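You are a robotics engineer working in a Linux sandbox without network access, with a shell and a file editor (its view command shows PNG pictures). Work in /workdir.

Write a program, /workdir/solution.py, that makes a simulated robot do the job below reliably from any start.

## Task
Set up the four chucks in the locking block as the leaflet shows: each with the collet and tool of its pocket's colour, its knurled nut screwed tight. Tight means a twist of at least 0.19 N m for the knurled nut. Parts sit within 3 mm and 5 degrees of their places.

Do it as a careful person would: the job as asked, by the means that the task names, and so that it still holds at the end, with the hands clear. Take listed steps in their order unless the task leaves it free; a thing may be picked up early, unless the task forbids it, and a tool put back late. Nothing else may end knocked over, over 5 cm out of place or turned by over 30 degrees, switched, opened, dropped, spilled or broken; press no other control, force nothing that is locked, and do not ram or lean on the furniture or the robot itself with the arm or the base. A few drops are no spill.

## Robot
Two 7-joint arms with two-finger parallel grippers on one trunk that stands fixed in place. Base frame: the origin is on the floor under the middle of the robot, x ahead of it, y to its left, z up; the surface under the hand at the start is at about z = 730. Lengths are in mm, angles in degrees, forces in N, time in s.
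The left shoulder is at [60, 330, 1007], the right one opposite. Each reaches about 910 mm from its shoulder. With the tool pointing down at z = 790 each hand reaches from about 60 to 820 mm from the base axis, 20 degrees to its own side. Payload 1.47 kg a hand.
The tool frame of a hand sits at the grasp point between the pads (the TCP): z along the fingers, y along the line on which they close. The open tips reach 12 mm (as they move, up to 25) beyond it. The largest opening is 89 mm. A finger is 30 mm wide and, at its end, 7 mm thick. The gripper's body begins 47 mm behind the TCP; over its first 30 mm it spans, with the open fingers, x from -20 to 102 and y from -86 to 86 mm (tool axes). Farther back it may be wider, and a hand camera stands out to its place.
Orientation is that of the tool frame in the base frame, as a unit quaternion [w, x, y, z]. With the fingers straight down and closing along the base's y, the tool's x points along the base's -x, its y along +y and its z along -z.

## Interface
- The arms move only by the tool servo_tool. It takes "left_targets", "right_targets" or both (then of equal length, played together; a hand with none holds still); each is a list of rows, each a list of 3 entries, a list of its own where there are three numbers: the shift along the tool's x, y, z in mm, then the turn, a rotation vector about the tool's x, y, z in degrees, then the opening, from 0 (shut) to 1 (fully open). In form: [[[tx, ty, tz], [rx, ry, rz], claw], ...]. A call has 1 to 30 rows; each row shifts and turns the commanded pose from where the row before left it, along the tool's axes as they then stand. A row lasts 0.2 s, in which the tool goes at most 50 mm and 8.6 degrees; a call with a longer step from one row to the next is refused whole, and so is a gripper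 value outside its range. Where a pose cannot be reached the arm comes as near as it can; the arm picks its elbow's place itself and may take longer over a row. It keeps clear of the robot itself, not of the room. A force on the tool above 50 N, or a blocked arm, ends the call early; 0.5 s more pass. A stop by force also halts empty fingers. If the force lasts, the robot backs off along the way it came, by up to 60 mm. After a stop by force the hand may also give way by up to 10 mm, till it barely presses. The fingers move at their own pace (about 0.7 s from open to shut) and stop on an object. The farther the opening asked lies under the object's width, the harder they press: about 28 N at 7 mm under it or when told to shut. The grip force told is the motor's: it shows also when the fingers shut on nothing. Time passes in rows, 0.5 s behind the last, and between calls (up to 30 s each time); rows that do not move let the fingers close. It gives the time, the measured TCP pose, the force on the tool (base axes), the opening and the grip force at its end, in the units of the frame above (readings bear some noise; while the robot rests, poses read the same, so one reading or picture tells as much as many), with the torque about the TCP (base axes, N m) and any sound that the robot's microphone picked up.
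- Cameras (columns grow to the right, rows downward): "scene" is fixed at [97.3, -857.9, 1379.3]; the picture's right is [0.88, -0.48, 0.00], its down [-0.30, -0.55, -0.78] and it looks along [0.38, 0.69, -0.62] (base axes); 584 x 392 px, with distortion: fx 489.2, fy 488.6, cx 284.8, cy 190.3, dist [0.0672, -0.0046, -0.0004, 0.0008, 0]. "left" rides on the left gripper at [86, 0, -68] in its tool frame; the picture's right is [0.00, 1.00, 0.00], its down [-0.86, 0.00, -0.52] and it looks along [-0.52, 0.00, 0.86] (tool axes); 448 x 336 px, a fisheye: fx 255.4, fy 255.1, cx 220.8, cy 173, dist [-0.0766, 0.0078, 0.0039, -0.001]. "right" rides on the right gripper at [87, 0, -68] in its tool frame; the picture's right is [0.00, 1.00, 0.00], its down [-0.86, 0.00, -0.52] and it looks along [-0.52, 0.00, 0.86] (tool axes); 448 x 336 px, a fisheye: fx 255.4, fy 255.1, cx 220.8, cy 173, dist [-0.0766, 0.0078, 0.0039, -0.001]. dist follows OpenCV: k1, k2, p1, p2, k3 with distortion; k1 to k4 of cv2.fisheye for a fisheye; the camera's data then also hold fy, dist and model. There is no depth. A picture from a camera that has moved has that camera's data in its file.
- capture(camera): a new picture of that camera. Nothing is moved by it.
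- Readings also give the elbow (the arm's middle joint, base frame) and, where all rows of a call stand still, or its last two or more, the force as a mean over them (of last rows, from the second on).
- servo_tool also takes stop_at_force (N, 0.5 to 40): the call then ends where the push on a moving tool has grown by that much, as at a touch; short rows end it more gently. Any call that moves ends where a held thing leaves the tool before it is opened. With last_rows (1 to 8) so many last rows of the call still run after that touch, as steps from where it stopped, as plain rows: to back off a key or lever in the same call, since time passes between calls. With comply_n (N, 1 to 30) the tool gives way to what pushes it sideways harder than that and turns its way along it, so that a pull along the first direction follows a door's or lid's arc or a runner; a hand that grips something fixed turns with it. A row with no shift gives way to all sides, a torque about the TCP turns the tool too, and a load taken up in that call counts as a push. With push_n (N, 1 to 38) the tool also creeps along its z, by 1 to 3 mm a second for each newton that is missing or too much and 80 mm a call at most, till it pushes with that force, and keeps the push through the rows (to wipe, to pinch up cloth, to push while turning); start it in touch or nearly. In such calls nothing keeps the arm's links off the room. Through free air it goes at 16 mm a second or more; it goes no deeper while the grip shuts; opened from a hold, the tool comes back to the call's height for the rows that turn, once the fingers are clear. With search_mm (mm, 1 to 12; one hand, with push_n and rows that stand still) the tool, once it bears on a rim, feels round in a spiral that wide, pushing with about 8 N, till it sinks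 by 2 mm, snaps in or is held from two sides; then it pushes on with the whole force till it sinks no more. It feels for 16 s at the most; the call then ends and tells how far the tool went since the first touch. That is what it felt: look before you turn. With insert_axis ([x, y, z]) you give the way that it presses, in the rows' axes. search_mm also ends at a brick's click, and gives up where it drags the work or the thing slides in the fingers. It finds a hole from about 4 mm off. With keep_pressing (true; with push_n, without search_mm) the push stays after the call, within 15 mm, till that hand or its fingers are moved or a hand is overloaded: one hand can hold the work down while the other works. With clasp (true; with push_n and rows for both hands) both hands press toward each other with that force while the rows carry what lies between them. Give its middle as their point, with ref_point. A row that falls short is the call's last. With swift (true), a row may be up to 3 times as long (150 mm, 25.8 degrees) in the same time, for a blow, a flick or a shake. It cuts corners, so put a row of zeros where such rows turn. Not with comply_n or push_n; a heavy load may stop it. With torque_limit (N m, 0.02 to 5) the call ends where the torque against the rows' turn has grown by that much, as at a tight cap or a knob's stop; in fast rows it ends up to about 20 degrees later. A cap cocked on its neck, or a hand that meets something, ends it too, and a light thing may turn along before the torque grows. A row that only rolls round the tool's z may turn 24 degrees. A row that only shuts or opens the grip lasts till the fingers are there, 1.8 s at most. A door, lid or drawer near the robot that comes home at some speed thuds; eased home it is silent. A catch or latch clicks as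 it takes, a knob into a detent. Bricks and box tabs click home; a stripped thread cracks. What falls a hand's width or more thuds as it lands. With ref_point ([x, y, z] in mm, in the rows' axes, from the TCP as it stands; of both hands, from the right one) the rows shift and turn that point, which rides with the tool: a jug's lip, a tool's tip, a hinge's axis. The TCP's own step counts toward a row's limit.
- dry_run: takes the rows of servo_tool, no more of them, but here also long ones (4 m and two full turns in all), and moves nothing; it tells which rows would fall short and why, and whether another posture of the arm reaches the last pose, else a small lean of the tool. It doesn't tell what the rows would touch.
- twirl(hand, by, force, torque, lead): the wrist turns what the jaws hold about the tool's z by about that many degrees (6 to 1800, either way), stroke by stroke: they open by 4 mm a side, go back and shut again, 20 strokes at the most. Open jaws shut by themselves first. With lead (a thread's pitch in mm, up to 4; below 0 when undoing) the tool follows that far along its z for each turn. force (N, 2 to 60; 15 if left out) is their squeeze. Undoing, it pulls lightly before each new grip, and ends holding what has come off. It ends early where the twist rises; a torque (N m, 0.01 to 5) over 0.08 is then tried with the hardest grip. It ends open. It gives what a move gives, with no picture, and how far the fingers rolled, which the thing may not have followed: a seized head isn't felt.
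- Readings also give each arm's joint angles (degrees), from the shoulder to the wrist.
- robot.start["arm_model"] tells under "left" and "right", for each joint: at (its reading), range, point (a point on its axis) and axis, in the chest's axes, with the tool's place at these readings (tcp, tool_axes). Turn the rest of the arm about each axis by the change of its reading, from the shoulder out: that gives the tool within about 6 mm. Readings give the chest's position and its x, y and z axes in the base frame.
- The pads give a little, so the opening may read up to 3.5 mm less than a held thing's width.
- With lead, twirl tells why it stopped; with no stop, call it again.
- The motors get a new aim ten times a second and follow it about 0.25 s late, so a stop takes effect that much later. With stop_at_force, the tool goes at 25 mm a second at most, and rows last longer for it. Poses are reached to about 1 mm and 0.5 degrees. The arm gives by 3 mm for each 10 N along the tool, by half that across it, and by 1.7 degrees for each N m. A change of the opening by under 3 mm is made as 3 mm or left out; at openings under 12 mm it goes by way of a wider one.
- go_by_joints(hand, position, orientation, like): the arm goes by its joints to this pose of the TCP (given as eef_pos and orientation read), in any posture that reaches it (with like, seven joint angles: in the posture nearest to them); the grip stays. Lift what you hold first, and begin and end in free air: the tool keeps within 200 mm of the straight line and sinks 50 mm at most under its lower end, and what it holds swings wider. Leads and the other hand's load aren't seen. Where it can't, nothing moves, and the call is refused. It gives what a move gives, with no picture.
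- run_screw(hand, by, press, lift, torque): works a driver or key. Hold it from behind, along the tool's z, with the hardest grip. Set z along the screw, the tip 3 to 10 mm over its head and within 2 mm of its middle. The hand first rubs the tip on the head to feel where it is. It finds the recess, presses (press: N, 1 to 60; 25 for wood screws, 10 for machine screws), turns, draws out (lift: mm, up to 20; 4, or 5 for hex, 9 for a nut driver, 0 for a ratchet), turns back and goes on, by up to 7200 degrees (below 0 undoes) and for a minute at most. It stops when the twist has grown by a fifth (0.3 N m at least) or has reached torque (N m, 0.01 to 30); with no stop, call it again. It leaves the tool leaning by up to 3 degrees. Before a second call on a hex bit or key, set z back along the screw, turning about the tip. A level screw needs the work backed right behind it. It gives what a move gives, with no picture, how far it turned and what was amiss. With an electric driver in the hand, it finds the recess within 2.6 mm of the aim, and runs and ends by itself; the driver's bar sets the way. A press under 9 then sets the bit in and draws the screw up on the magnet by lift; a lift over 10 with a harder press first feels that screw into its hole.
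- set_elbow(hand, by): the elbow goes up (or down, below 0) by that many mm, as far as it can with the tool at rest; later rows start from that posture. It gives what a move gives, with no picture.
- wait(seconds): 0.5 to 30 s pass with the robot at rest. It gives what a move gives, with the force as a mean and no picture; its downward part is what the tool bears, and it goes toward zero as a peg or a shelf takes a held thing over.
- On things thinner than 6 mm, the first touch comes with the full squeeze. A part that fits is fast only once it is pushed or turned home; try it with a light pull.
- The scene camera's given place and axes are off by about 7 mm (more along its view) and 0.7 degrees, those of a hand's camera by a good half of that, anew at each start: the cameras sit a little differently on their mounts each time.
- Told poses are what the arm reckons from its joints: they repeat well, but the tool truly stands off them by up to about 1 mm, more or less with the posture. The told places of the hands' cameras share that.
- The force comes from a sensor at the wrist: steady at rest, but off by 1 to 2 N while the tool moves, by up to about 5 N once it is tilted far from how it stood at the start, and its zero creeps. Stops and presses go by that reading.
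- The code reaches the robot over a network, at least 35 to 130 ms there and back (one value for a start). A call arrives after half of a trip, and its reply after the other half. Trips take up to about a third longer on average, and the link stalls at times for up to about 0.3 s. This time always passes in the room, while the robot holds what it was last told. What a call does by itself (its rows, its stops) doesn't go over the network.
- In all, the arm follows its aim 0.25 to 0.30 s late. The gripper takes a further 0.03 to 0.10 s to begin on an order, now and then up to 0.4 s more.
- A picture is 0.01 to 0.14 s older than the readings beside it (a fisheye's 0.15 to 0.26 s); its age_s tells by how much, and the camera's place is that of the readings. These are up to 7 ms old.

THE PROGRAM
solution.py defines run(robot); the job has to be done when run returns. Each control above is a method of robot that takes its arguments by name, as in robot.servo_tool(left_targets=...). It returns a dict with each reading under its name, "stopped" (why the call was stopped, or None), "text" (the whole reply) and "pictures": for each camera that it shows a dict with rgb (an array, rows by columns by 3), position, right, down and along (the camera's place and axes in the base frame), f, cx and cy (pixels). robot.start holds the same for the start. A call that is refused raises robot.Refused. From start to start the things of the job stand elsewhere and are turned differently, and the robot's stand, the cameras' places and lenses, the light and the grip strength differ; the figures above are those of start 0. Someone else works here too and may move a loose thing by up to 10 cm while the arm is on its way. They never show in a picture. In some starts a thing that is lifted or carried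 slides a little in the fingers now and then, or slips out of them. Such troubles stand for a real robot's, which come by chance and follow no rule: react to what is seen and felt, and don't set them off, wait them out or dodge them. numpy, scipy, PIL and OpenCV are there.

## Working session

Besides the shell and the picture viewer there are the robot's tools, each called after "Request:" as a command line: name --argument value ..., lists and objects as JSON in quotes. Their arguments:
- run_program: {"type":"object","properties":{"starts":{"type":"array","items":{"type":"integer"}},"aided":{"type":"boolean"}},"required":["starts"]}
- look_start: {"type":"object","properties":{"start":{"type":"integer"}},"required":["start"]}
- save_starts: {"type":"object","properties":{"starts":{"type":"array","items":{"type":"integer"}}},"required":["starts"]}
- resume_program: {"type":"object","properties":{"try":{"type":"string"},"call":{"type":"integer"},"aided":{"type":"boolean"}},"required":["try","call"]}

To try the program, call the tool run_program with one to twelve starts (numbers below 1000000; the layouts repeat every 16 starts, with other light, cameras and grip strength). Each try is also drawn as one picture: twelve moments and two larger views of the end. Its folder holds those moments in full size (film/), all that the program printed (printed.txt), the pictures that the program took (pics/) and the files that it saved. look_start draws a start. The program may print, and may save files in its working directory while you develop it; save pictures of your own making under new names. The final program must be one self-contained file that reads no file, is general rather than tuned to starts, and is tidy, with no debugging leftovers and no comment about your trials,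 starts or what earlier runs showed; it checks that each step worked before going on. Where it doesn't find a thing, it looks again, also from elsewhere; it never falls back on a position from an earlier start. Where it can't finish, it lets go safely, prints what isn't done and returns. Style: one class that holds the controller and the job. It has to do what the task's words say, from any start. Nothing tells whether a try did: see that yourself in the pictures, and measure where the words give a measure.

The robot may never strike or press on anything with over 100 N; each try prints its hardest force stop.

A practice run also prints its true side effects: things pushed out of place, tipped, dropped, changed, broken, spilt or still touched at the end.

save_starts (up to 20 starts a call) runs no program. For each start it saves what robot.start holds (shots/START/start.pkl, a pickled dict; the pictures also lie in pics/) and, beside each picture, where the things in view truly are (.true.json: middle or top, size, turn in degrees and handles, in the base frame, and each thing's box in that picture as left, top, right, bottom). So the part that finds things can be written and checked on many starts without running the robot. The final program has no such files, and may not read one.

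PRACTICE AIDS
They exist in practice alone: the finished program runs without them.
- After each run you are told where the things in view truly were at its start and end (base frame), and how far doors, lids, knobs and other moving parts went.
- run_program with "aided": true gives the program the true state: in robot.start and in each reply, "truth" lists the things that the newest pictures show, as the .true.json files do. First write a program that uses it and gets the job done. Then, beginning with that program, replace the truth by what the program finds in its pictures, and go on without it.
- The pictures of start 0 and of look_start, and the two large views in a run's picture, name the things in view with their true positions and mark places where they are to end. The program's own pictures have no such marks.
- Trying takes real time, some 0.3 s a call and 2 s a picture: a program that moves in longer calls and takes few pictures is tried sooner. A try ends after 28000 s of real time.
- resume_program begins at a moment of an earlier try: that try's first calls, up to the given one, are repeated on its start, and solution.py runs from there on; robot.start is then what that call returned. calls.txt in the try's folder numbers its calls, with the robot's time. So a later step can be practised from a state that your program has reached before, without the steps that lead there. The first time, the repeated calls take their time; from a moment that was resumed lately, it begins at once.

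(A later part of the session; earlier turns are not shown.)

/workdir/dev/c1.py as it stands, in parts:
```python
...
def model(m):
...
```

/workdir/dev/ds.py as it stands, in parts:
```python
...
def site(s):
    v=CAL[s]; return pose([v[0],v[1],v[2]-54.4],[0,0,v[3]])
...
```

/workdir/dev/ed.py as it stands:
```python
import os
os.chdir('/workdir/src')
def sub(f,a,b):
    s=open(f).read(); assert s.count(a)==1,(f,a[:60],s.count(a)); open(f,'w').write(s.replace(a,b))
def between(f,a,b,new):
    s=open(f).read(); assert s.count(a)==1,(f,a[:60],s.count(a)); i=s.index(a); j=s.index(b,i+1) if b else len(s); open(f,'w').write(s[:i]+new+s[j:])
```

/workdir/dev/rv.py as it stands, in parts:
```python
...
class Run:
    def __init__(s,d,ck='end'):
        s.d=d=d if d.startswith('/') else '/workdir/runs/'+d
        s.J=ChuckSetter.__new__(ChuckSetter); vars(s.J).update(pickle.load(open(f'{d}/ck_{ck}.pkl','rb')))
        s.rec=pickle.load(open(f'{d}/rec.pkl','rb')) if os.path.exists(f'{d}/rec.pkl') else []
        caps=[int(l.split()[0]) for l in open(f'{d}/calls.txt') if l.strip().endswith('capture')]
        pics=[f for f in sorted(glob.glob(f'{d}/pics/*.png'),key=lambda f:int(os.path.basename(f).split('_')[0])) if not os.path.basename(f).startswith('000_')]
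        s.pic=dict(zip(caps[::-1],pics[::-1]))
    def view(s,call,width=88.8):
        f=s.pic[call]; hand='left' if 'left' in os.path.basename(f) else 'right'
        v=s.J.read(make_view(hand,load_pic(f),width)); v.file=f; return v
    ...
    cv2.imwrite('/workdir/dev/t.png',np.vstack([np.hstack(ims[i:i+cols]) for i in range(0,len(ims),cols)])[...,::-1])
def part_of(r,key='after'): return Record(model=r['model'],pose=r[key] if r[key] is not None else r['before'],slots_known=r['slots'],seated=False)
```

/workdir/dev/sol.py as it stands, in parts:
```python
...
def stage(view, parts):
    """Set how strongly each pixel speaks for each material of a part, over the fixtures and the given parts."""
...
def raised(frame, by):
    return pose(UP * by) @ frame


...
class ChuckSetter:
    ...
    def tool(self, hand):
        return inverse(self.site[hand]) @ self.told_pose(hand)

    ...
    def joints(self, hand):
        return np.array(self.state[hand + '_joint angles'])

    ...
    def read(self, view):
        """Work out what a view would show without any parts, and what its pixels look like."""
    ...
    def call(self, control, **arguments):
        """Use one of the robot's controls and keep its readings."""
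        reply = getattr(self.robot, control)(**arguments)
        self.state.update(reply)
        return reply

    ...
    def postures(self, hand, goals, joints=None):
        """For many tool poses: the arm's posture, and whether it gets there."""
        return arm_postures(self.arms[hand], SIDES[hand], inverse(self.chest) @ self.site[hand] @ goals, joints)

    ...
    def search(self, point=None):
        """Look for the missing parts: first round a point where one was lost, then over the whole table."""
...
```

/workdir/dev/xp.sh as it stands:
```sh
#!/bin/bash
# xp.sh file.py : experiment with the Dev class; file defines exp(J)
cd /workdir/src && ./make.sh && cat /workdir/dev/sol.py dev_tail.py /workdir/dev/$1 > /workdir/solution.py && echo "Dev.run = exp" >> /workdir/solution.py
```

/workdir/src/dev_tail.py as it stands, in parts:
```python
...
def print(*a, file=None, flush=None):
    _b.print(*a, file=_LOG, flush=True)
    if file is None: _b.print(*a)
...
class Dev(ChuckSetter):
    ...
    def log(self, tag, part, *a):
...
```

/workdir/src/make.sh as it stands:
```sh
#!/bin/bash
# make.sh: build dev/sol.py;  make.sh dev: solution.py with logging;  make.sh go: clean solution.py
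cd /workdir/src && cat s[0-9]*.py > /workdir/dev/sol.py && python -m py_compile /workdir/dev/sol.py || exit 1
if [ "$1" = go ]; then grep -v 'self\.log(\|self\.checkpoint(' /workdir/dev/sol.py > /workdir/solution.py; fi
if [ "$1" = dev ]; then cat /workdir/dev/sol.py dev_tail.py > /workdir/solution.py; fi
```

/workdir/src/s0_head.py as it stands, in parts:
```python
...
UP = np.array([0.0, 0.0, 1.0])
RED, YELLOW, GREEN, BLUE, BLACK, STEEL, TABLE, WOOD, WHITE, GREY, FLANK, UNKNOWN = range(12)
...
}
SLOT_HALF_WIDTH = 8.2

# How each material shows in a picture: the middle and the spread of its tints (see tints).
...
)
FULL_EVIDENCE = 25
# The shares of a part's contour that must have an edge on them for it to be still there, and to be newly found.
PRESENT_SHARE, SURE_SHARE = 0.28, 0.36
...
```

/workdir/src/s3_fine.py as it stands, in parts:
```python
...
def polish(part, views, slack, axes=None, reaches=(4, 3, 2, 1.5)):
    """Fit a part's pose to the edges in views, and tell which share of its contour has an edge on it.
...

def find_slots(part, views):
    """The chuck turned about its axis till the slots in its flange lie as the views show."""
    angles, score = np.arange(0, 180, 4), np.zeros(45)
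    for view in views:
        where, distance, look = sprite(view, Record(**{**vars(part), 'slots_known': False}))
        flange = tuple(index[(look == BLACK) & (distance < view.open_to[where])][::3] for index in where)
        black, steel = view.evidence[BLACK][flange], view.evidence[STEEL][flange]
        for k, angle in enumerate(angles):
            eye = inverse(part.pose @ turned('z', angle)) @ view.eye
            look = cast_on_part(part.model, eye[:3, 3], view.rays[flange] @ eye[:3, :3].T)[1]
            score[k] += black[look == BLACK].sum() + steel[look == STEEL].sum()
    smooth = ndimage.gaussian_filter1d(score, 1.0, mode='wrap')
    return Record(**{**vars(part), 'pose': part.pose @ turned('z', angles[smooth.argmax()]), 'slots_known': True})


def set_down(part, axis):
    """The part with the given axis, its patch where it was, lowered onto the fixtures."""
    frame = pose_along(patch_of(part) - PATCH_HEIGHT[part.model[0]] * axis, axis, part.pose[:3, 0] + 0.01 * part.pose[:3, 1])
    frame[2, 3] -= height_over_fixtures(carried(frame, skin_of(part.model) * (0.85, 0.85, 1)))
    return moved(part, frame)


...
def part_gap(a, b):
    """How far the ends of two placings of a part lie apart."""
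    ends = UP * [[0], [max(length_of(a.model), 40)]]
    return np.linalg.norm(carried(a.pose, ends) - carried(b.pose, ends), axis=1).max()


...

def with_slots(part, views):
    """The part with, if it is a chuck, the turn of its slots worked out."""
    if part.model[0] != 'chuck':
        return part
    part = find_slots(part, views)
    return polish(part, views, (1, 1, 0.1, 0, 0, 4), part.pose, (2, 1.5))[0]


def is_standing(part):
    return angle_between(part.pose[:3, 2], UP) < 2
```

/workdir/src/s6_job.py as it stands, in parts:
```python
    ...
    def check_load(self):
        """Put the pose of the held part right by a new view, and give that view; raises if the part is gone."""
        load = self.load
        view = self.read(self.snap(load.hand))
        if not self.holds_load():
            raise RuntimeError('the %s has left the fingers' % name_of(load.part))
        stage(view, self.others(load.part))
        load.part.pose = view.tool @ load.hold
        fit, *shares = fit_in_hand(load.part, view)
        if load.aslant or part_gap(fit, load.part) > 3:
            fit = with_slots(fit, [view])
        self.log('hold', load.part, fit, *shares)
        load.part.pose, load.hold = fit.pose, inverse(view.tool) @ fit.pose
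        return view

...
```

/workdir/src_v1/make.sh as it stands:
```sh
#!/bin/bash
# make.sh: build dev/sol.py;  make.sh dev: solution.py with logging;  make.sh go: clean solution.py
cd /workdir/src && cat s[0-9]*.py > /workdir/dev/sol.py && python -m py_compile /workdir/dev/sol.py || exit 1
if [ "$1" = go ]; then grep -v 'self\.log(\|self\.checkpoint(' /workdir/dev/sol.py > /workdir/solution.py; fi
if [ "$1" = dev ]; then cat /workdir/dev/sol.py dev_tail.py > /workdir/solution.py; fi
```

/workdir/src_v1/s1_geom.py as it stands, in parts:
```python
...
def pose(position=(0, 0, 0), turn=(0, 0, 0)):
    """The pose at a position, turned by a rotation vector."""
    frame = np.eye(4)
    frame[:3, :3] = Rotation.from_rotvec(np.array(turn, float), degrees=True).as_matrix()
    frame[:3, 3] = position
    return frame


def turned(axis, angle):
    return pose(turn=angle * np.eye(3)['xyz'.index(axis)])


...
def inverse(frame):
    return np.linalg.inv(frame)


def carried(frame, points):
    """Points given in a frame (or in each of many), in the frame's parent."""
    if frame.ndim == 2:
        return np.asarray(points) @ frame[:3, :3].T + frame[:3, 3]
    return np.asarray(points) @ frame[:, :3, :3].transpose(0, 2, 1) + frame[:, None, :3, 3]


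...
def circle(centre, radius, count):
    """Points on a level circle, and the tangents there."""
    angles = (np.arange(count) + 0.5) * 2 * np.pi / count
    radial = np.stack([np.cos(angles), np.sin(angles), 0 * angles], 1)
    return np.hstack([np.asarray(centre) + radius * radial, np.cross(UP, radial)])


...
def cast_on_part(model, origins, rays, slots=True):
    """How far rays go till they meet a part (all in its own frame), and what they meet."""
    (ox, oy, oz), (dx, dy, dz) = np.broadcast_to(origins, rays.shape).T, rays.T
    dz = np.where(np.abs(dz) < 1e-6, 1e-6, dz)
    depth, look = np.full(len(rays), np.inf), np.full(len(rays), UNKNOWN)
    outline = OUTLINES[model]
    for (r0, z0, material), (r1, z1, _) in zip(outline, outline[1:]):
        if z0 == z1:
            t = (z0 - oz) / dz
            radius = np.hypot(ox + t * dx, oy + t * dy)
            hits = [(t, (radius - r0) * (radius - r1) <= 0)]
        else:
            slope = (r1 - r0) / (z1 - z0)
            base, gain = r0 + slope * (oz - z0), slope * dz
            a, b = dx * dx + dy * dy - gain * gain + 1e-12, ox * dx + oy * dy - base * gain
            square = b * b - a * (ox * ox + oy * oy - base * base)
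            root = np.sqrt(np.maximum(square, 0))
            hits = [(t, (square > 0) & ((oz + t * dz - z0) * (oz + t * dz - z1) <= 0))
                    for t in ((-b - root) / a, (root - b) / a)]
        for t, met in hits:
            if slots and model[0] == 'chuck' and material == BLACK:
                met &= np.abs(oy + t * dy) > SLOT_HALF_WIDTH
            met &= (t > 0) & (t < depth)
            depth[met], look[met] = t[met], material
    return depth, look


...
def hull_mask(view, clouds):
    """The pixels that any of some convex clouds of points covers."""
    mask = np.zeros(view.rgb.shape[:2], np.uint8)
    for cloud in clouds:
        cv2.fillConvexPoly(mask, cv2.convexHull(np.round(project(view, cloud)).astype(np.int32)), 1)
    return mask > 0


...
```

View /workdir/dev/t.png

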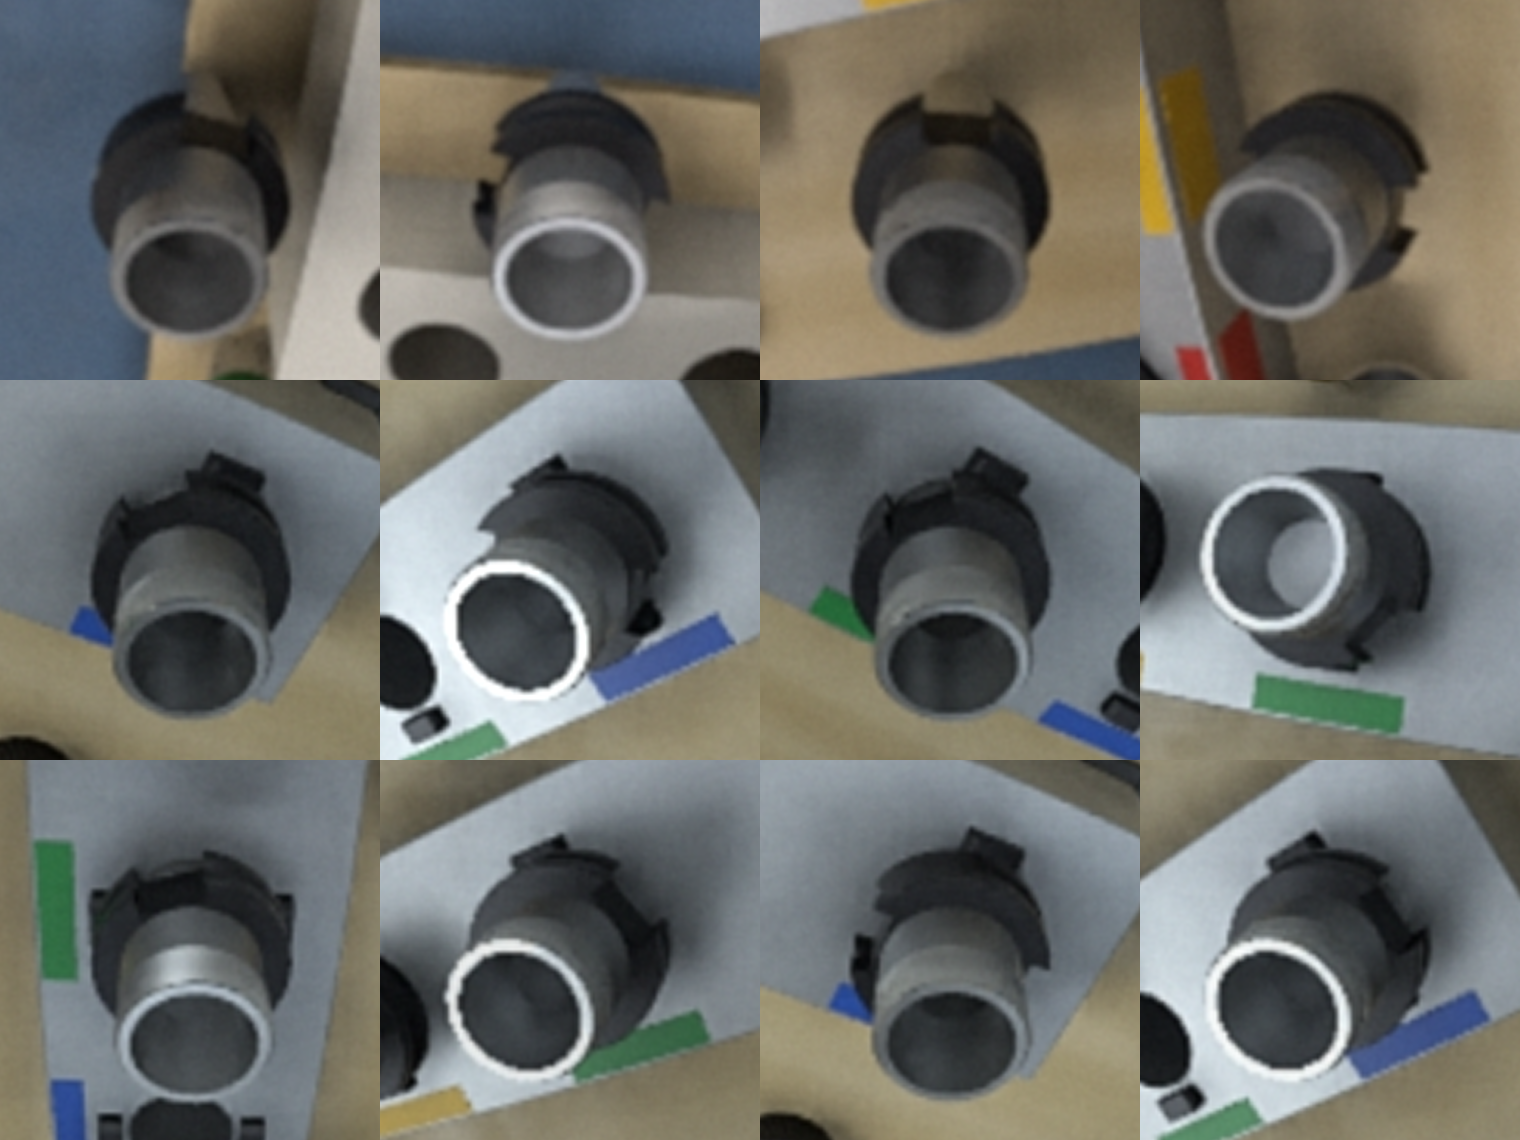

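```bash
cd /workdir/dev; cat > s2.py <<'E'
# dataset of chuck views with true spin
from rv import *
import glob,os
D=[]
for d in sorted(glob.glob('/workdir/runs/01[4-9]_*')+glob.glob('/workdir/runs/02*')):
    if not os.path.exists(d+'/rec.pkl') or not os.path.exists(d+'/ck_end.pkl'): continue
    try: R=Run(d)
    except Exception as e: print(d,e); continue
    caps=sorted(R.pic); n=0
    for r in R.rec:
        if r['model'][0]!='chuck' or r['true'] is None or r['tag'] not in('seen','hold','found'): continue
        if r['pic'][0] not in R.pic: continue
        k=caps.index(r['pic'][0]); p=part_of(r)
        if r['tag']=='found' and k<20: continue
        cs=caps[k-1:k+1] if r['tag']=='seen' else caps[k-3:k+1] if r['tag']=='found' else [caps[k]]
        try: V=[R.view(c,r['width']) for c in cs]
        except Exception as e: print(d,e); break
        if V[-1].hand!=r['pic'][1]: continue
        for v in V:
            stage(v,[Record(**{'slots_known':False,**vars(o)}) for o in r['others']]); v.sprites={}
        D.append(dict(run=os.path.basename(d),call=r['pic'][0],tag=r['tag'],part=p,views=V,true=r['true'],site=R.J.site[r['pic'][1]])); n+=1
    print(d,n)
pickle.dump(D,open('/workdir/dev/slots.pkl','wb'))
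E
OMP_NUM_THREADS=1 python s2.py; ls -la slots.pkl
```

```text
/workdir/runs/014_start0 'ChuckSetter' object has no attribute 'woods'
/workdir/runs/014_start0 0
/workdir/runs/016_start0 0
/workdir/runs/017_start0 'ChuckSetter' object has no attribute 'woods'
/workdir/runs/017_start0 0
/workdir/runs/017_start1 'ChuckSetter' object has no attribute 'woods'
/workdir/runs/017_start1 0
/workdir/runs/017_start2 'ChuckSetter' object has no attribute 'woods'
/workdir/runs/017_start2 0
/workdir/runs/017_start3 'ChuckSetter' object has no attribute 'woods'
/workdir/runs/017_start3 0
/workdir/runs/018_start1 19
/workdir/runs/018_start11 0
/workdir/runs/018_start2 12
/workdir/runs/018_start3 13
/workdir/runs/019_start0 0
/workdir/runs/020_start11 15
/workdir/runs/020_start12 30
/workdir/runs/020_start7 12
/workdir/runs/020_start8 55
-rw-r--r-- 1 agent agent 1550518680 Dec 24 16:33 slots.pkl
```

```bash
cd /workdir/dev; free -g | head -2; sed -i "s/^    try: R=Run(d)/    try: R=Run(d); R.J.woods=getattr(R.J,'woods',{'left':[],'right':[]})/; s/; v.sprites={}/; v.sprites={}; v.like=v.evidence=None; v.bare_depth=v.bare_depth.astype(np.float16)/" s2.py; OMP_NUM_THREADS=1 python s2.py; ls -la slots.pkl
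```

```text
               total        used        free      shared  buff/cache   available
Mem:               3           0           3           0           0           3
/workdir/runs/014_start0 8
/workdir/runs/016_start0 0
/workdir/runs/017_start0 12
/workdir/runs/017_start1 12
/workdir/runs/017_start2 13
/workdir/runs/017_start3 20
/workdir/runs/018_start1 19
/workdir/runs/018_start11 0
/workdir/runs/018_start2 12
/workdir/runs/018_start3 13
/workdir/runs/019_start0 0
/workdir/runs/020_start11 15
/workdir/runs/020_start12 30
/workdir/runs/020_start7 12
/workdir/runs/020_start8 55
-rw-r--r-- 1 agent agent 987506325 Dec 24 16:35 slots.pkl
```

```bash
cd /workdir/dev; cat > p.py <<'E'
from ed import *
sub('s1_geom.py',"""    for (r0, z0, material), (r1, z1, _) in zip(outline, outline[1:]):
        if z0 == z1:""","""    slots = slots and model[0] == 'chuck'
    for (r0, z0, material), (r1, z1, _) in list(zip(outline, outline[1:])) + [SLOT_FLOOR] * slots:
        if z0 == z1:""")
sub('s1_geom.py',"if slots and model[0] == 'chuck' and material == BLACK:","if slots and max(r0, r1) > 20:")
sub('s0_head.py',"SLOT_HALF_WIDTH = 8.2\n","SLOT_HALF_WIDTH, SLOT_FLOOR = 8.2, ((16.2, 48.4, BLACK), (16.1, 64.7, BLACK))\n")
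E
python p.py; ../src/make.sh; cat > s3.py <<'E'
from rv import *
import time
D=pickle.load(open('slots.pkl','rb'))
SHADE=np.array([-0.6,-0.35,-0.6,-0.6,-1.3,-0.6,-0.45,-0.1,0.1,0.0,-0.45,-0.45],np.float32)
def slot_scores(part,view,sig=1.0,cap=0.15):
    cloud=carried(part.pose,np.vstack([circle(z*UP,26,16)[:,:3] for z in (46,67)]))
    zone=hull_mask(view,[cloud])&(view.clear>0)
    rows,cols=np.nonzero(zone)
    if len(rows)<50: return np.zeros(45)
    box=np.s_[max(rows.min()-3,0):rows.max()+4,max(cols.min()-3,0):cols.max()+4]
    rays=view.rays[box].reshape(-1,3); shape=zone[box].shape
    def slopes(im):
        im=cv2.GaussianBlur(im,(0,0),sig)
        g=np.stack(np.gradient(im)); n=np.hypot(*g)
        return g/np.maximum(n/cap,1)*zone[box]
    seen=slopes(np.log(view.rgb[box].mean(2,dtype=np.float32)+12))
    out=[]
    for a in range(0,180,4):
        eye=inverse(part.pose@turned('z',a))@view.eye
        d,look=cast_on_part(part.model,eye[:3,3],rays@eye[:3,:3].T)
        look=np.where(d<view.depth[box].ravel()+3,look,view.bare_look[box].ravel())
        m=slopes(cv2.GaussianBlur(SHADE[look].reshape(shape),(0,0),0.8))
        out.append((m*seen).sum()-K*(m*m).sum())
    return np.array(out)
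if __name__=='__main__':
  for K,sig,cap in [(0.25,1.0,0.15),(0.35,0.7,0.1),(0.15,1.0,0.08)]:
    res={}
    t=time.time()
    for d in D:
        if d['true']['tilt']>5: continue
        p=d['part']; sc=sum(slot_scores(p,v,sig,cap) for v in d['views'])
        W=d['site']@p.pose@turned('z',4*sc.argmax())
        e=(np.degrees(np.arctan2(W[1,0],W[0,0]))-d['true']['yaw'])%180-90
        far=np.abs((np.arange(45)-sc.argmax()+22)%45-22)>4
        res.setdefault(d['tag'],[]).append((d['run'],d['call'],round(e),round(sc.max()-sc[far].max(),2)))
    print(K,sig,cap,time.time()-t)
    for k,v in res.items():
        e=np.abs([x[2] for x in v]); print(k,len(v),'med',np.median(e),'>6:',(e>6).sum(),'margin',np.percentile([x[3] for x in v],[0,10,50]),[x for x in v if abs(x[2])>6][:12])
E
OMP_NUM_THREADS=1 python s3.py
```

```text
0.25 1.0 0.15 119.04357051849365
seen 62 med 1.0 >6: 3 margin [0.23 2.04 5.48] [('018_start1', 335, -15, np.float32(2.34)), ('020_start8', 561, -7, np.float32(1.43)), ('020_start8', 852, -11, np.float32(0.75))]
hold 113 med 0.0 >6: 2 margin [0.   1.1  2.51] [('020_start12', 315, -47, np.float32(0.0)), ('020_start8', 908, -7, np.float32(0.17))]
found 6 med 2.0 >6: 1 margin [0.01 1.4  6.72] [('017_start1', 187, 53, np.float64(0.01))]
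0.35 0.7 0.1 104.1035885810852
seen 62 med 1.0 >6: 5 margin [0.04 0.93 2.51] [('018_start1', 335, -15, np.float32(1.24)), ('020_start8', 276, -19, np.float32(0.04)), ('020_start8', 561, -15, np.float32(0.69)), ('020_start8', 783, -10, np.float32(0.75)), ('020_start8', 852, -7, np.float32(0.18))]
hold 113 med 0.0 >6: 4 margin [0.   0.47 1.09] [('020_start12', 315, -67, np.float32(0.0)), ('020_start8', 516, -76, np.float32(0.24)), ('020_start8', 739, 78, np.float32(0.02)), ('020_start8', 908, -11, np.float32(0.09))]
found 6 med 2.0 >6: 0 margin [0.   0.54 3.16] []
0.15 1.0 0.08 105.36832523345947
seen 62 med 1.0 >6: 5 margin [0.01 0.65 1.85] [('018_start1', 335, -15, np.float32(0.78)), ('020_start8', 276, -19, np.float32(0.15)), ('020_start8', 561, -11, np.float32(0.58)), ('020_start8', 783, -10, np.float32(0.46)), ('020_start8', 852, -23, np.float32(0.01))]
hold 113 med 0.0 >6: 3 margin [0.   0.33 0.89] [('020_start12', 315, -47, np.float32(0.0)), ('020_start8', 516, 16, np.float32(0.09)), ('020_start8', 908, -11, np.float32(0.05))]
found 6 med 2.5 >6: 1 margin [0.01 0.49 2.19] [('017_start1', 187, 53, np.float64(0.01))]
```

```bash
cd /workdir/dev; cat > p.py <<'E'
from ed import *
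between('s3_fine.py','def find_slots(','def set_down(','''def slot_scores(part, view, angles):
    """For some turns of a chuck about its axis: how well the edges of its flange agree with a view's."""
    band = np.vstack([circle(z * UP, 26, 16)[:, :3] for z in (46, 67)])
    zone = hull_mask(view, [carried(part.pose, band)]) & (view.clear > 0)
    if zone.sum() < 50:
        return np.zeros(len(angles))
    left, top, width, height = cv2.boundingRect(cv2.dilate(zone.astype(np.uint8), None, iterations=3))
    box = np.s_[top:top + height, left:left + width]

    def slopes(shade, blur):
        slope = np.stack(np.gradient(cv2.GaussianBlur(shade, (0, 0), blur)))
        return slope / np.maximum(np.hypot(*slope) / 0.15, 1) * zone[box]

    seen, scores = slopes(np.log(view.rgb[box].mean(2) + 12), 1.0), []
    for angle in angles:
        eye = inverse(part.pose @ turned('z', angle)) @ view.eye
        depth, look = cast_on_part(part.model, eye[:3, 3], view.rays[box].reshape(-1, 3) @ eye[:3, :3].T)
        look = np.where(depth < view.depth[box].ravel() + 3, look, view.bare_look[box].ravel())
        drawn = slopes(SHADES[look].reshape(height, width), 1.3)
        scores.append(np.sum(drawn * (seen - drawn / 4)))
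    return np.array(scores)


def with_slots(part, views, trust=0.0):
    """The part with, if it is a chuck, the turn of its slots worked out; trust favours the turn that it has."""
    if part.model[0] != 'chuck':
        return part
    angles = np.arange(-88, 90, 4)
    scores = sum(slot_scores(part, view, angles) for view in views) - trust * np.minimum(np.abs(angles) / 12, 1)
    part = Record(**{**vars(part), 'pose': part.pose @ turned('z', angles[scores.argmax()]), 'slots_known': True})
    return polish(part, views, (1, 1, 0.1, 0, 0, 3), part.pose, (2, 1.5))[0]


''')
s=open('s3_fine.py').read(); i=s.index('def with_slots(part, views):'); j=s.index('def is_standing'); open('s3_fine.py','w').write(s[:i]+s[j:])
sub('s0_head.py',"FULL_EVIDENCE = 25\n","SHADES = np.array([-0.6, -0.35, -0.6, -0.6, -1.3, -0.6, -0.45, -0.1, 0.1, 0.0, -0.45, -0.45])\nFULL_EVIDENCE = 25\n")
sub('s6_job.py',"""        if load.aslant or part_gap(fit, load.part) > 3:
            fit = with_slots(fit, [view])
""","""        fit = with_slots(fit, [view], trust=0.8)
""")
E
python p.py; ../src/make.sh; ls ../runs/020_start8/ | tr '\n' ' '; sed -n 165,190p ../runs/020_start8/calls.txt; cat x2.py | head -30
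```

```text
calls.txt ck_0065.pkl ck_0104.pkl ck_0136.pkl ck_0267.pkl ck_0338.pkl ck_0405.pkl ck_0482.pkl ck_0553.pkl ck_0623.pkl ck_0692.pkl ck_0775.pkl ck_0843.pkl ck_0878.pkl ck_0945.pkl ck_0985.pkl ck_1018.pkl ck_1051.pkl ck_1085.pkl ck_1119.pkl ck_1156.pkl ck_1193.pkl ck_1229.pkl ck_1262.pkl ck_1295.pkl ck_1328.pkl ck_1361.pkl ck_1378.pkl ck_1396.pkl ck_1406.pkl ck_chuck.pkl ck_collet.pkl ck_end.pkl ck_nut.pkl ck_tighten.pkl ck_tool.pkl film film.png log.txt pics printed.txt rec.pkl solution.py 165 282.3 s wait
166 282.4 s capture
167 284.9 s servo_tool
168 286.7 s go_by_joints
169 287.7 s servo_tool
170 288.8 s wait
171 288.9 s capture
172 295.7 s servo_tool
173 297.4 s servo_tool
174 298.3 s servo_tool
175 299.1 s servo_tool
176 300.0 s servo_tool
177 303.4 s servo_tool
178 304.3 s servo_tool
179 305.1 s servo_tool
180 306.0 s servo_tool
181 306.8 s servo_tool
182 307.7 s servo_tool
183 312.3 s servo_tool
184 313.5 s wait
185 314.6 s wait
186 314.7 s capture
187 316.8 s servo_tool
188 317.6 s servo_tool
189 318.5 s servo_tool
190 319.4 s servo_tool
def exp(J):
    rnd = np.random.default_rng(1); hand = 'right'
    J.site = {h: pose((489, -70, 742)) for h in SIDES}; J.leaflet = pose((172, 48, -12)) @ turned('y', 30)
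    g = J.ground()
    def go(hand, goal, q):
        q0 = J.joints(hand); t0 = J.state['time_s']
        tools = J.arm_room(hand, g, np.linspace(q0, q, 41))[0]; P = tools[:, :3, 3]
        d = unit(P[-1] - P[0]); s = np.clip((P - P[0]) @ d, 0, np.linalg.norm(P[-1] - P[0])); dev = np.linalg.norm(P - P[0] - s[:, None] * d, axis=1).max()
        sag = min(P[0, 2], P[-1, 2]) - P[:, 2].min(); L = np.linalg.norm(np.diff(P, axis=0), axis=1).sum()
        try: J.swing(hand, goal, q); r = ''
        except Exception as e: r = str(e)
        print('dq', (q - q0).round(), 'len %.0f dev %.0f sag %.0f t %.2f' % (L, dev, sag, J.state['time_s'] - t0), 'off %.0f' % np.abs(J.joints(hand) - q).max(), r, file=_LOG)
    rest = inverse(J.site['left']) @ J.chest @ pose((260, 600, 20), 235 * UP) @ turned('y', 180)
    go('left', *J.overhead('left', rest, -np.inf))
    for k in range(45):
        while True:
            goal = pose((rnd.uniform(-220, 60), rnd.uniform(-500, 250), rnd.uniform(250, 300)), rnd.uniform(0, 360) * UP) @ turned('y', 180) @ turned('y', rnd.uniform(-25, 25))
            if k % 3 == 2: goal = J.tool(hand) @ pose((*rnd.uniform(-80, 80, 2), 0), rnd.uniform(-1, 1, 3) * (10, 10, 50)); goal[2, 3] = 270
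            o = J.overhead(hand, goal, -np.inf)
            if o and J.way_room(hand, g, J.joints(hand), o[1]).min() > 30: break
        go(hand, *o)
```

```bash
cd /workdir/dev; cat > x3.py <<'E'
def exp(J):
    h='left'
    print(J.joints(h), J.tool(h)[:3,3], J.state['left_elbow'], J.tool(h)[:3,2], J.joints('right'), J.tool('right')[:3,3])
    print(J.arms[h]['range'])
    T=J.tool(h); d=T[:3,:3].T@(-UP*10)
    rows=[[d.tolist(),[0,0,0],0.0]]*7
    r=J.robot.dry_run(left_targets=rows); print(r['text'][:600])
    for k in range(5):
        r=J.call('servo_tool',left_targets=rows[:1],stop_at_force=8); print(r['text'][:200] if k==4 else '', J.joints(h), J.tool(h)[:3,3], r['stopped'])
    print(J.postures(h, np.array([T,raised(T,-60)])))
    print(r['text'])
E
./xp.sh x3.py; echo /workdir/runs/020_start8/ck_0136.pkl > resume.txt
```

```text
(no output)
```

Request:
resume_program --try "020_start8" --call 171 --aided true

```text
start 8: the program ran to its end; ended at 296 s after 6 calls; force stops 0; side effects: chuck is still touched; picture: runs/021_start8/film.png
truly, at the start (base frame, mm): collet chuck middle [469.0, 376.0, 788.0], turned 78.0 degrees; red collet middle [602.0, 90.0, 759.0], turned 72.0 degrees; twist drill middle [529.0, -325.0, 788.0], turned -90.0 degrees; collet chuck middle [414.0, 144.0, 763.0], turned 150.0 degrees; yellow collet middle [562.0, -32.0, 759.0], turned 25.0 degrees; reamer middle [529.0, -375.0, 789.0], turned -90.0 degrees; collet chuck middle [404.0, 28.0, 788.0], turned -107.0 degrees; green collet middle [371.0, 348.0, 759.0], turned -169.0 degrees; edge finder middle [529.0, -275.0, 781.0], turned -90.0 degrees; collet chuck middle [667.0, 467.0, 751.0], turned 120.0 degrees; blue collet middle [387.0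, 255.0, 759.0], turned 153.0 degrees; spot drill middle [529.0, -225.0, 783.0], turned -90.0 degrees; knurled nut middle [337.0, -127.0, 753.0], turned 11.0 degrees; knurled nut middle [345.0, -238.0, 753.0], turned 63.0 degrees; knurled nut middle [467.0, -259.0, 753.0], turned 115.0 degrees; knurled nut middle [338.0, -407.0, 753.0], turned -162.0 degrees
truly, at the end (base frame, mm): collet chuck middle [489.0, 92.0, 794.0], turned 90.0 degrees; red collet middle [602.0, 90.0, 759.0], turned 72.0 degrees; twist drill middle [529.0, -325.0, 788.0], turned -90.0 degrees; collet chuck middle [488.0, -133.0, 810.0], turned 90.0 degrees; yellow collet middle [562.0, -32.0, 759.0], turned 25.0 degrees; reamer middle [529.0, -375.0, 789.0], turned -90.0 degrees; collet chuck middle [489.0, 18.0, 794.0], turned -90.0 degrees; green collet middle [371.0, 348.0, 759.0], turned -169.0 degrees; edge finder middle [529.0, -275.0, 781.0], turned -90.0 degrees; collet chuck middle [667.0, 467.0, 751.0], turned 120.0 degrees; blue collet middle [387.0, 255.0, 759.0], turned 153.0 degrees; spot drill middle [529.0, -225.0, 783.0], turned -90.0 degrees; knurled nut middle [337.0, -127.0, 753.0], turned 11.0 degrees; knurled nut middle [345.0, -238.0, 753.0], turned 63.0 degrees; knurled nut middle [467.0, -259.0, 753.0], turned 115.0 degrees; knurled nut middle [338.0, -407.0, 753.0], turned -162.0 degrees
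[ 51.7  36.5   1.8  75.2 -16.5  71.5 -75.6] [  -5.9 -118.4  170.1] [193.0, 159.1, 1211.1] [ 0.2  0.2 -1. ] [-52.8 -28.   -0.4 133.5  -0.2  74.4   1.8] [-227.6 -578.7  285.2]
[[-175.0, 175.0], [-116.0, 118.0], [-175.0, 175.0], [-3.0, 181.0], [-175.0, 175.0], [-95.0, 178.0], [-175.0, 175.0]]
every row is in reach
 [ 51.7  37.    1.9  76.1 -16.7  70.2 -75.1] [  -6.4 -118.7  159.9] None
 [ 51.6  37.4   1.9  77.1 -16.8  68.9 -74.8] [  -6.4 -118.8  150.3] None
 [ 51.5  38.    1.9  77.7 -17.   67.7 -74.4] [  -6.1 -118.8  140.2] None
 [ 51.5  38.5   1.9  78.5 -17.2  66.4 -74.1] [  -5.8 -118.3  130.7] None
time_s: 295.9
left_eef_pos: [483.1, -138.7, 862.6]
left_orientation: [0.117, -0.384, 0.915, 0.051]
left_contact_force: [0.3, 0.2, -3.9]
left_ft_torque: [-0.06, 0.08, 0.0]
left_width: 30.8
left_grip_fo [ 51.4  39.2   1.9  79.1 -17.4  65.2 -73.7] [  -5.7 -118.4  120.1] None
(array([[ 53. ,  36.5,  -0. ,  75.2, -15.3,  71.3, -76.2],
       [ 52.7,  39.7,  -0. ,  79.9, -16.2,  63.7, -74.1]]), array([ True,  True]))
time_s: 295.9
left_eef_pos: [483.1, -138.7, 862.6]
left_orientation: [0.117, -0.384, 0.915, 0.051]
left_contact_force: [0.3, 0.2, -3.9]
left_ft_torque: [-0.06, 0.08, 0.0]
left_width: 30.8
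left_grip_force: 27.4
left_joint angles: [51.4, 39.2, 1.9, 79.1, -17.4, 65.2, -73.7]
left_elbow: [200.0, 153.0, 1201.1]
right_eef_pos: [260.7, -599.5, 1026.7]
right_orientation: [0.0, 0.887, -0.461, 0.001]
right_contact_force: [0.3, 0.1, -0.2]
right_ft_torque: [-0.03, 0.06, 0.01]
right_width: 88.8
right_grip_force: 0.1
right_joint angles: [-52.8, -28.0, -0.4, 133.5, -0.2, 74.4, 1.8]
right_elbow: [4.9, -258.0, 1290.0]
left joints allow a turn about the tool's z of: [110.0, -280.0]
chest position: [0.1, 0.2, 1006.7]
chest axes: [[1.0, 0.0, -0.0001], [0.0, 1.0, 0.0], [0.0001, 0.0, 1.0]]
real 4 s
```

```bash
cd /workdir; rm dev/resume.txt; grep -n -B4 -A9 "left the tool" runs/020_start12/log.txt runs/020_start11/log.txt | cut -d: -f2- | cut -c1-200 | grep -v "^--" | head -90; grep -n "hold" runs/020_start8/log.txt | awk '{print}' | python -c "
import sys,re,numpy as np
for l in sys.stdin:
    v=np.array(re.search(r'mv \[([^\]]*)\]',l).group(1).split(),float)
    if np.abs(v).max()>2: print(l[:160].rstrip())"
```

```text
 mv [ 0. -0.  0.] rot [0.  0.  0.5] err [ 1.1 -0.6  1.1] tilt 0.0/0 spin -0.5 0.64 1133 1729
 mv [-0.1 -0.   0. ] rot [-0.  -0.  -0.4] err [ 1.  -0.5  1. ] tilt 0.0/0 spin -0.1 0.60 1124 2027
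 w 30.9 g 28
 mv [-0.5 -0.4 -0.7] rot [ 0.5 -0.1  0.1] err [ 1.2 -0.9  2.2] tilt 0.7/1 spin -0.2 0.63 0.42
68:   #130 STOP go_by_joints: stopped (left hand): the held thing left the tool; the commanded pose is now the measured one
69:Trouble: a move ended early: stopped (left hand): the held thing left the tool; the commanded pose is now the measured one
runs/020_start12/log.txt-70-#131 t237 swept left [0.0, -0.2, -0.0] [-1.1, -0.1, 1.6, 0.3, -1.2, -0.3, 0.9] [31.7, 34.7, 0.0, 82.0, 0.0, 63.3, 0.0]
runs/020_start12/log.txt-71-#135 t243 swept left [0.3, 0.5, 0.1] [-3.0, 0.1, 3.8, -0.0, 4.4, 0.0, -4.2] [29.1, 13.4, 1.5, 139.1, -2.1, -12.5, 30.9]
runs/020_start12/log.txt-72-#138 t249 swept left [0.4, 0.4, 0.2] [-1.5, -0.0, 1.8, -0.0, -1.2, 0.1, 0.7] [32.8, 32.1, 0.0, 86.1, 0.0, 61.7, -88.9]
runs/020_start12/log.txt-73-#141 t252 swept left [0.4, 0.3, 0.5] [-2.7, 0.0, 2.6, -0.1, -1.1, 0.0, 0.5] [32.3, 14.6, -0.0, 121.8, -0.5, 23.7, -149.0]
 [66. 96. 21.] err [1.3 0.1 1.1] tilt 73.6/74 spin -79.1 0.62 2118 2457
 [90. 27. 17.] err [ 0.9 -0.5  0.9] tilt 0.0/0 0.74 345 494
runs/020_start12/log.txt-76-== checkpoint 0143 call 143 cpu 68
runs/020_start12/log.txt-77-#144 t259 swept left [-0.1, 0.1, 0.3] [1.8, 0.0, -1.9, -0.2, 0.3, 0.3, -0.2] [34.0, 6.0, 0.0, 122.7, 0.0, 51.3, -88.6]
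runs/020_start12/log.txt-78-#147 t263 swept left [0.1, 0.3, 0.0] [-0.4, 0.1, 0.4, -0.2, -0.2, 0.2, 0.1] [32.6, 8.1, 0.0, 120.0, 0.0, 51.9, 0.1]
 mv [0.2 0.2 0. ] rot [-0.   0.   0.5] err [ 1.  -0.6  0.9] tilt 0.0/0 spin -0.2 0.61 1000 1729
 mv [ 0.1  0.3 -0. ] rot [-0.   0.  -0.2] err [ 1.3 -0.8  1. ] tilt 0.0/0 spin -0.0 0.60 917 2017
 w 30.9 g 28
 mv [-0.  -0.3  0. ] rot [ 0.6 -0.  -0.1] err [ 1.5 -0.7  1.4] tilt 0.3/0 spin 0.1 0.69 0.69
86:   #162 STOP go_by_joints: stopped (left hand): the held thing left the tool; the commanded pose is now the measured one
87:Trouble: a move ended early: stopped (left hand): the held thing left the tool; the commanded pose is now the measured one
runs/020_start12/log.txt-88-#163 t285 swept left [0.7, -1.1, -0.1] [7.0, 0.2, -6.8, -0.1, -0.5, 0.2, 0.5] [-9.1, -2.8, 0.5, 114.0, 0.0, 68.8, 5.0]
runs/020_start12/log.txt-89-#164 t287 swept left [-0.2, -0.3, -0.4] [0.7, -0.3, -0.7, 0.3, -0.0, -0.2, 0.2] [-53.5, -27.9, 0.0, 133.4, 0.0, 74.5, 1.5]
runs/020_start12/log.txt-90-#165 t289 swept right [-0.4, -0.7, -0.0] [-3.0, 0.1, 2.7, -0.2, 0.2, 0.3, -0.1] [-9.1, -1.5, -0.1, 115.5, -0.1, 66.1, 0.9]
runs/020_start12/log.txt-91-#166 t291 swept right [-0.5, 0.7, -0.8] [-0.4, 0.3, 0.5, -0.3, -0.3, 0.5, 0.2] [34.8, 24.8, 0.0, 97.5, 0.0, 57.6, 0.0]
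runs/020_start12/log.txt-92-#169 t296 swept right [-0.3, 0.3, -0.2] [2.5, -0.0, -3.1, 0.0, -2.5, 0.0, 2.3] [36.8, 6.5, -0.1, 149.4, 4.6, -15.9, -32.9]
runs/020_start12/log.txt-93-#172 t301 swept right [0.6, 0.3, 0.2] [1.5, -0.0, -1.7, 0.1, 0.8, -0.1, -0.4] [33.5, 22.6, -0.0, 100.8, 0.0, 56.5, 88.8]
runs/020_start12/log.txt-94-#175 t304 swept right [-0.1, 0.1, -0.1] [2.6, -0.1, -3.0, 0.2, 1.4, -0.2, -0.9] [34.1, 20.7, -0.0, 103.7, 0.0, 55.6, 149.4]
 [-8. 46. 72.] err [0.3 0.5 0.3] tilt 86.4/86 spin -83.2 0.66 1308 2769
runs/020_start12/log.txt-96-== checkpoint 0177 call 177 cpu 75
 mv [-0.2  0.3 -0. ] rot [ 0.  0. -0.] err [-0.4 -0.6 -0.2] tilt 0.0/0 0.70 431 657
 mv [-0.2 -0.1  0. ] rot [-0. -0. -0.] err [-0.4 -0.3 -0.2] tilt 0.0/0 0.70 445 716
 w 23.0 g 28
 mv [-0.1 -0.3 -0.1] rot [-0.1  0.   0. ] err [ 0.3 -1.2  0.1] tilt 0.2/0 0.75 0.71
130:   #281 STOP servo_tool: stopped in row 4 (left hand): the held thing left the tool; the commanded pose is now the measured one
131:Trouble: a move ended early: stopped in row 4 (left hand): the held thing left the tool; the commanded pose is now the measured one
runs/020_start11/log.txt-132-#282 t452 swept left [0.1, -0.5, 0.4] [-0.6, 0.1, 0.6, -0.3, 0.2, 0.3, 0.1] [24.9, -14.3, -0.0, 146.4, -0.0, 48.0, -29.0]
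runs/020_start11/log.txt-133-#286 t457 swept left [-0.1, -0.6, -0.2] [-1.6, -0.1, 1.6, 0.1, 0.8, -0.0, -0.7] [22.3, -15.0, -0.0, 147.0, -0.0, 48.0, 58.4]
runs/020_start11/log.txt-134-#289 t461 swept left [-0.2, -0.6, -0.2] [-2.4, -0.2, 2.5, 0.1, 1.0, -0.1, -0.6] [22.8, -18.4, -0.0, 150.0, -0.0, 48.4, 148.9]
runs/020_start11/log.txt-135-#292 t469 swept left [-0.3, 0.2, -0.3] [0.7, -0.0, -0.7, 0.1, -0.3, -0.0, 0.3] [25.5, -17.7, -0.0, 149.3, 0.0, 48.3, -118.4]
 [-108.  109.   17.] err [ 0.2 -1.1 -0.1] tilt 0.0/0 0.80 439 591
runs/020_start11/log.txt-137-== checkpoint 0294 call 294 cpu 95
runs/020_start11/log.txt-138-#295 t473 swept left [-1.0, -0.3, -0.4] [-0.9, -0.0, 1.1, 0.0, 0.2, -0.0, 0.0] [46.0, -15.6, -0.0, 151.5, 0.0, 44.1, -88.0]
runs/020_start11/log.txt-139-#298 t477 swept left [-0.2, -0.2, 0.1] [-1.6, -0.1, 1.6, -0.0, 0.8, 0.1, -0.8] [44.1, -13.1, -0.0, 149.2, -0.0, 43.9, 0.1]
 [-183.   13.   17.] err [ 0.1 -0.6 -0.1] tilt 0.0/0 0.82 531 662
83:#166 t282 hold chuck: mv [17.3  0.3  4.7] rot [  3.8  43.8 -29.2] err [-1.2  1.6  0.1] tilt 29.3/29 spin -8.4 0.57 0.15
95:#231 t379 hold chuck: mv [-5.4  0.2  2.8] rot [ -24.9   -2.  -162.7] err [0.9 0.5 0.1] tilt 13.2/14 spin -43.2 0.47 0.20
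98:#237 t391 hold chuck: mv [-2.3 -0.1  0.2] rot [  0.1  -4.  -41.8] err [-0.4  0.6  0.4] tilt 4.6/5 spin -0.1 0.69 0.26
320:#865 t1214 hold chuck: mv [ 2.2 -0.1 -0.6] rot [-0.3  0.6 -0.2] err [-0.4 -0.8 -0.5] tilt 0.4/1 spin 0.2 0.65 0.25
338:#903 t1272 hold chuck: mv [16.7  0.3  3.8] rot [  24.8    6.1 -167.7] err [0.3 0.8 0.6] tilt 29.7/30 spin -2.2 0.65 0.08
```

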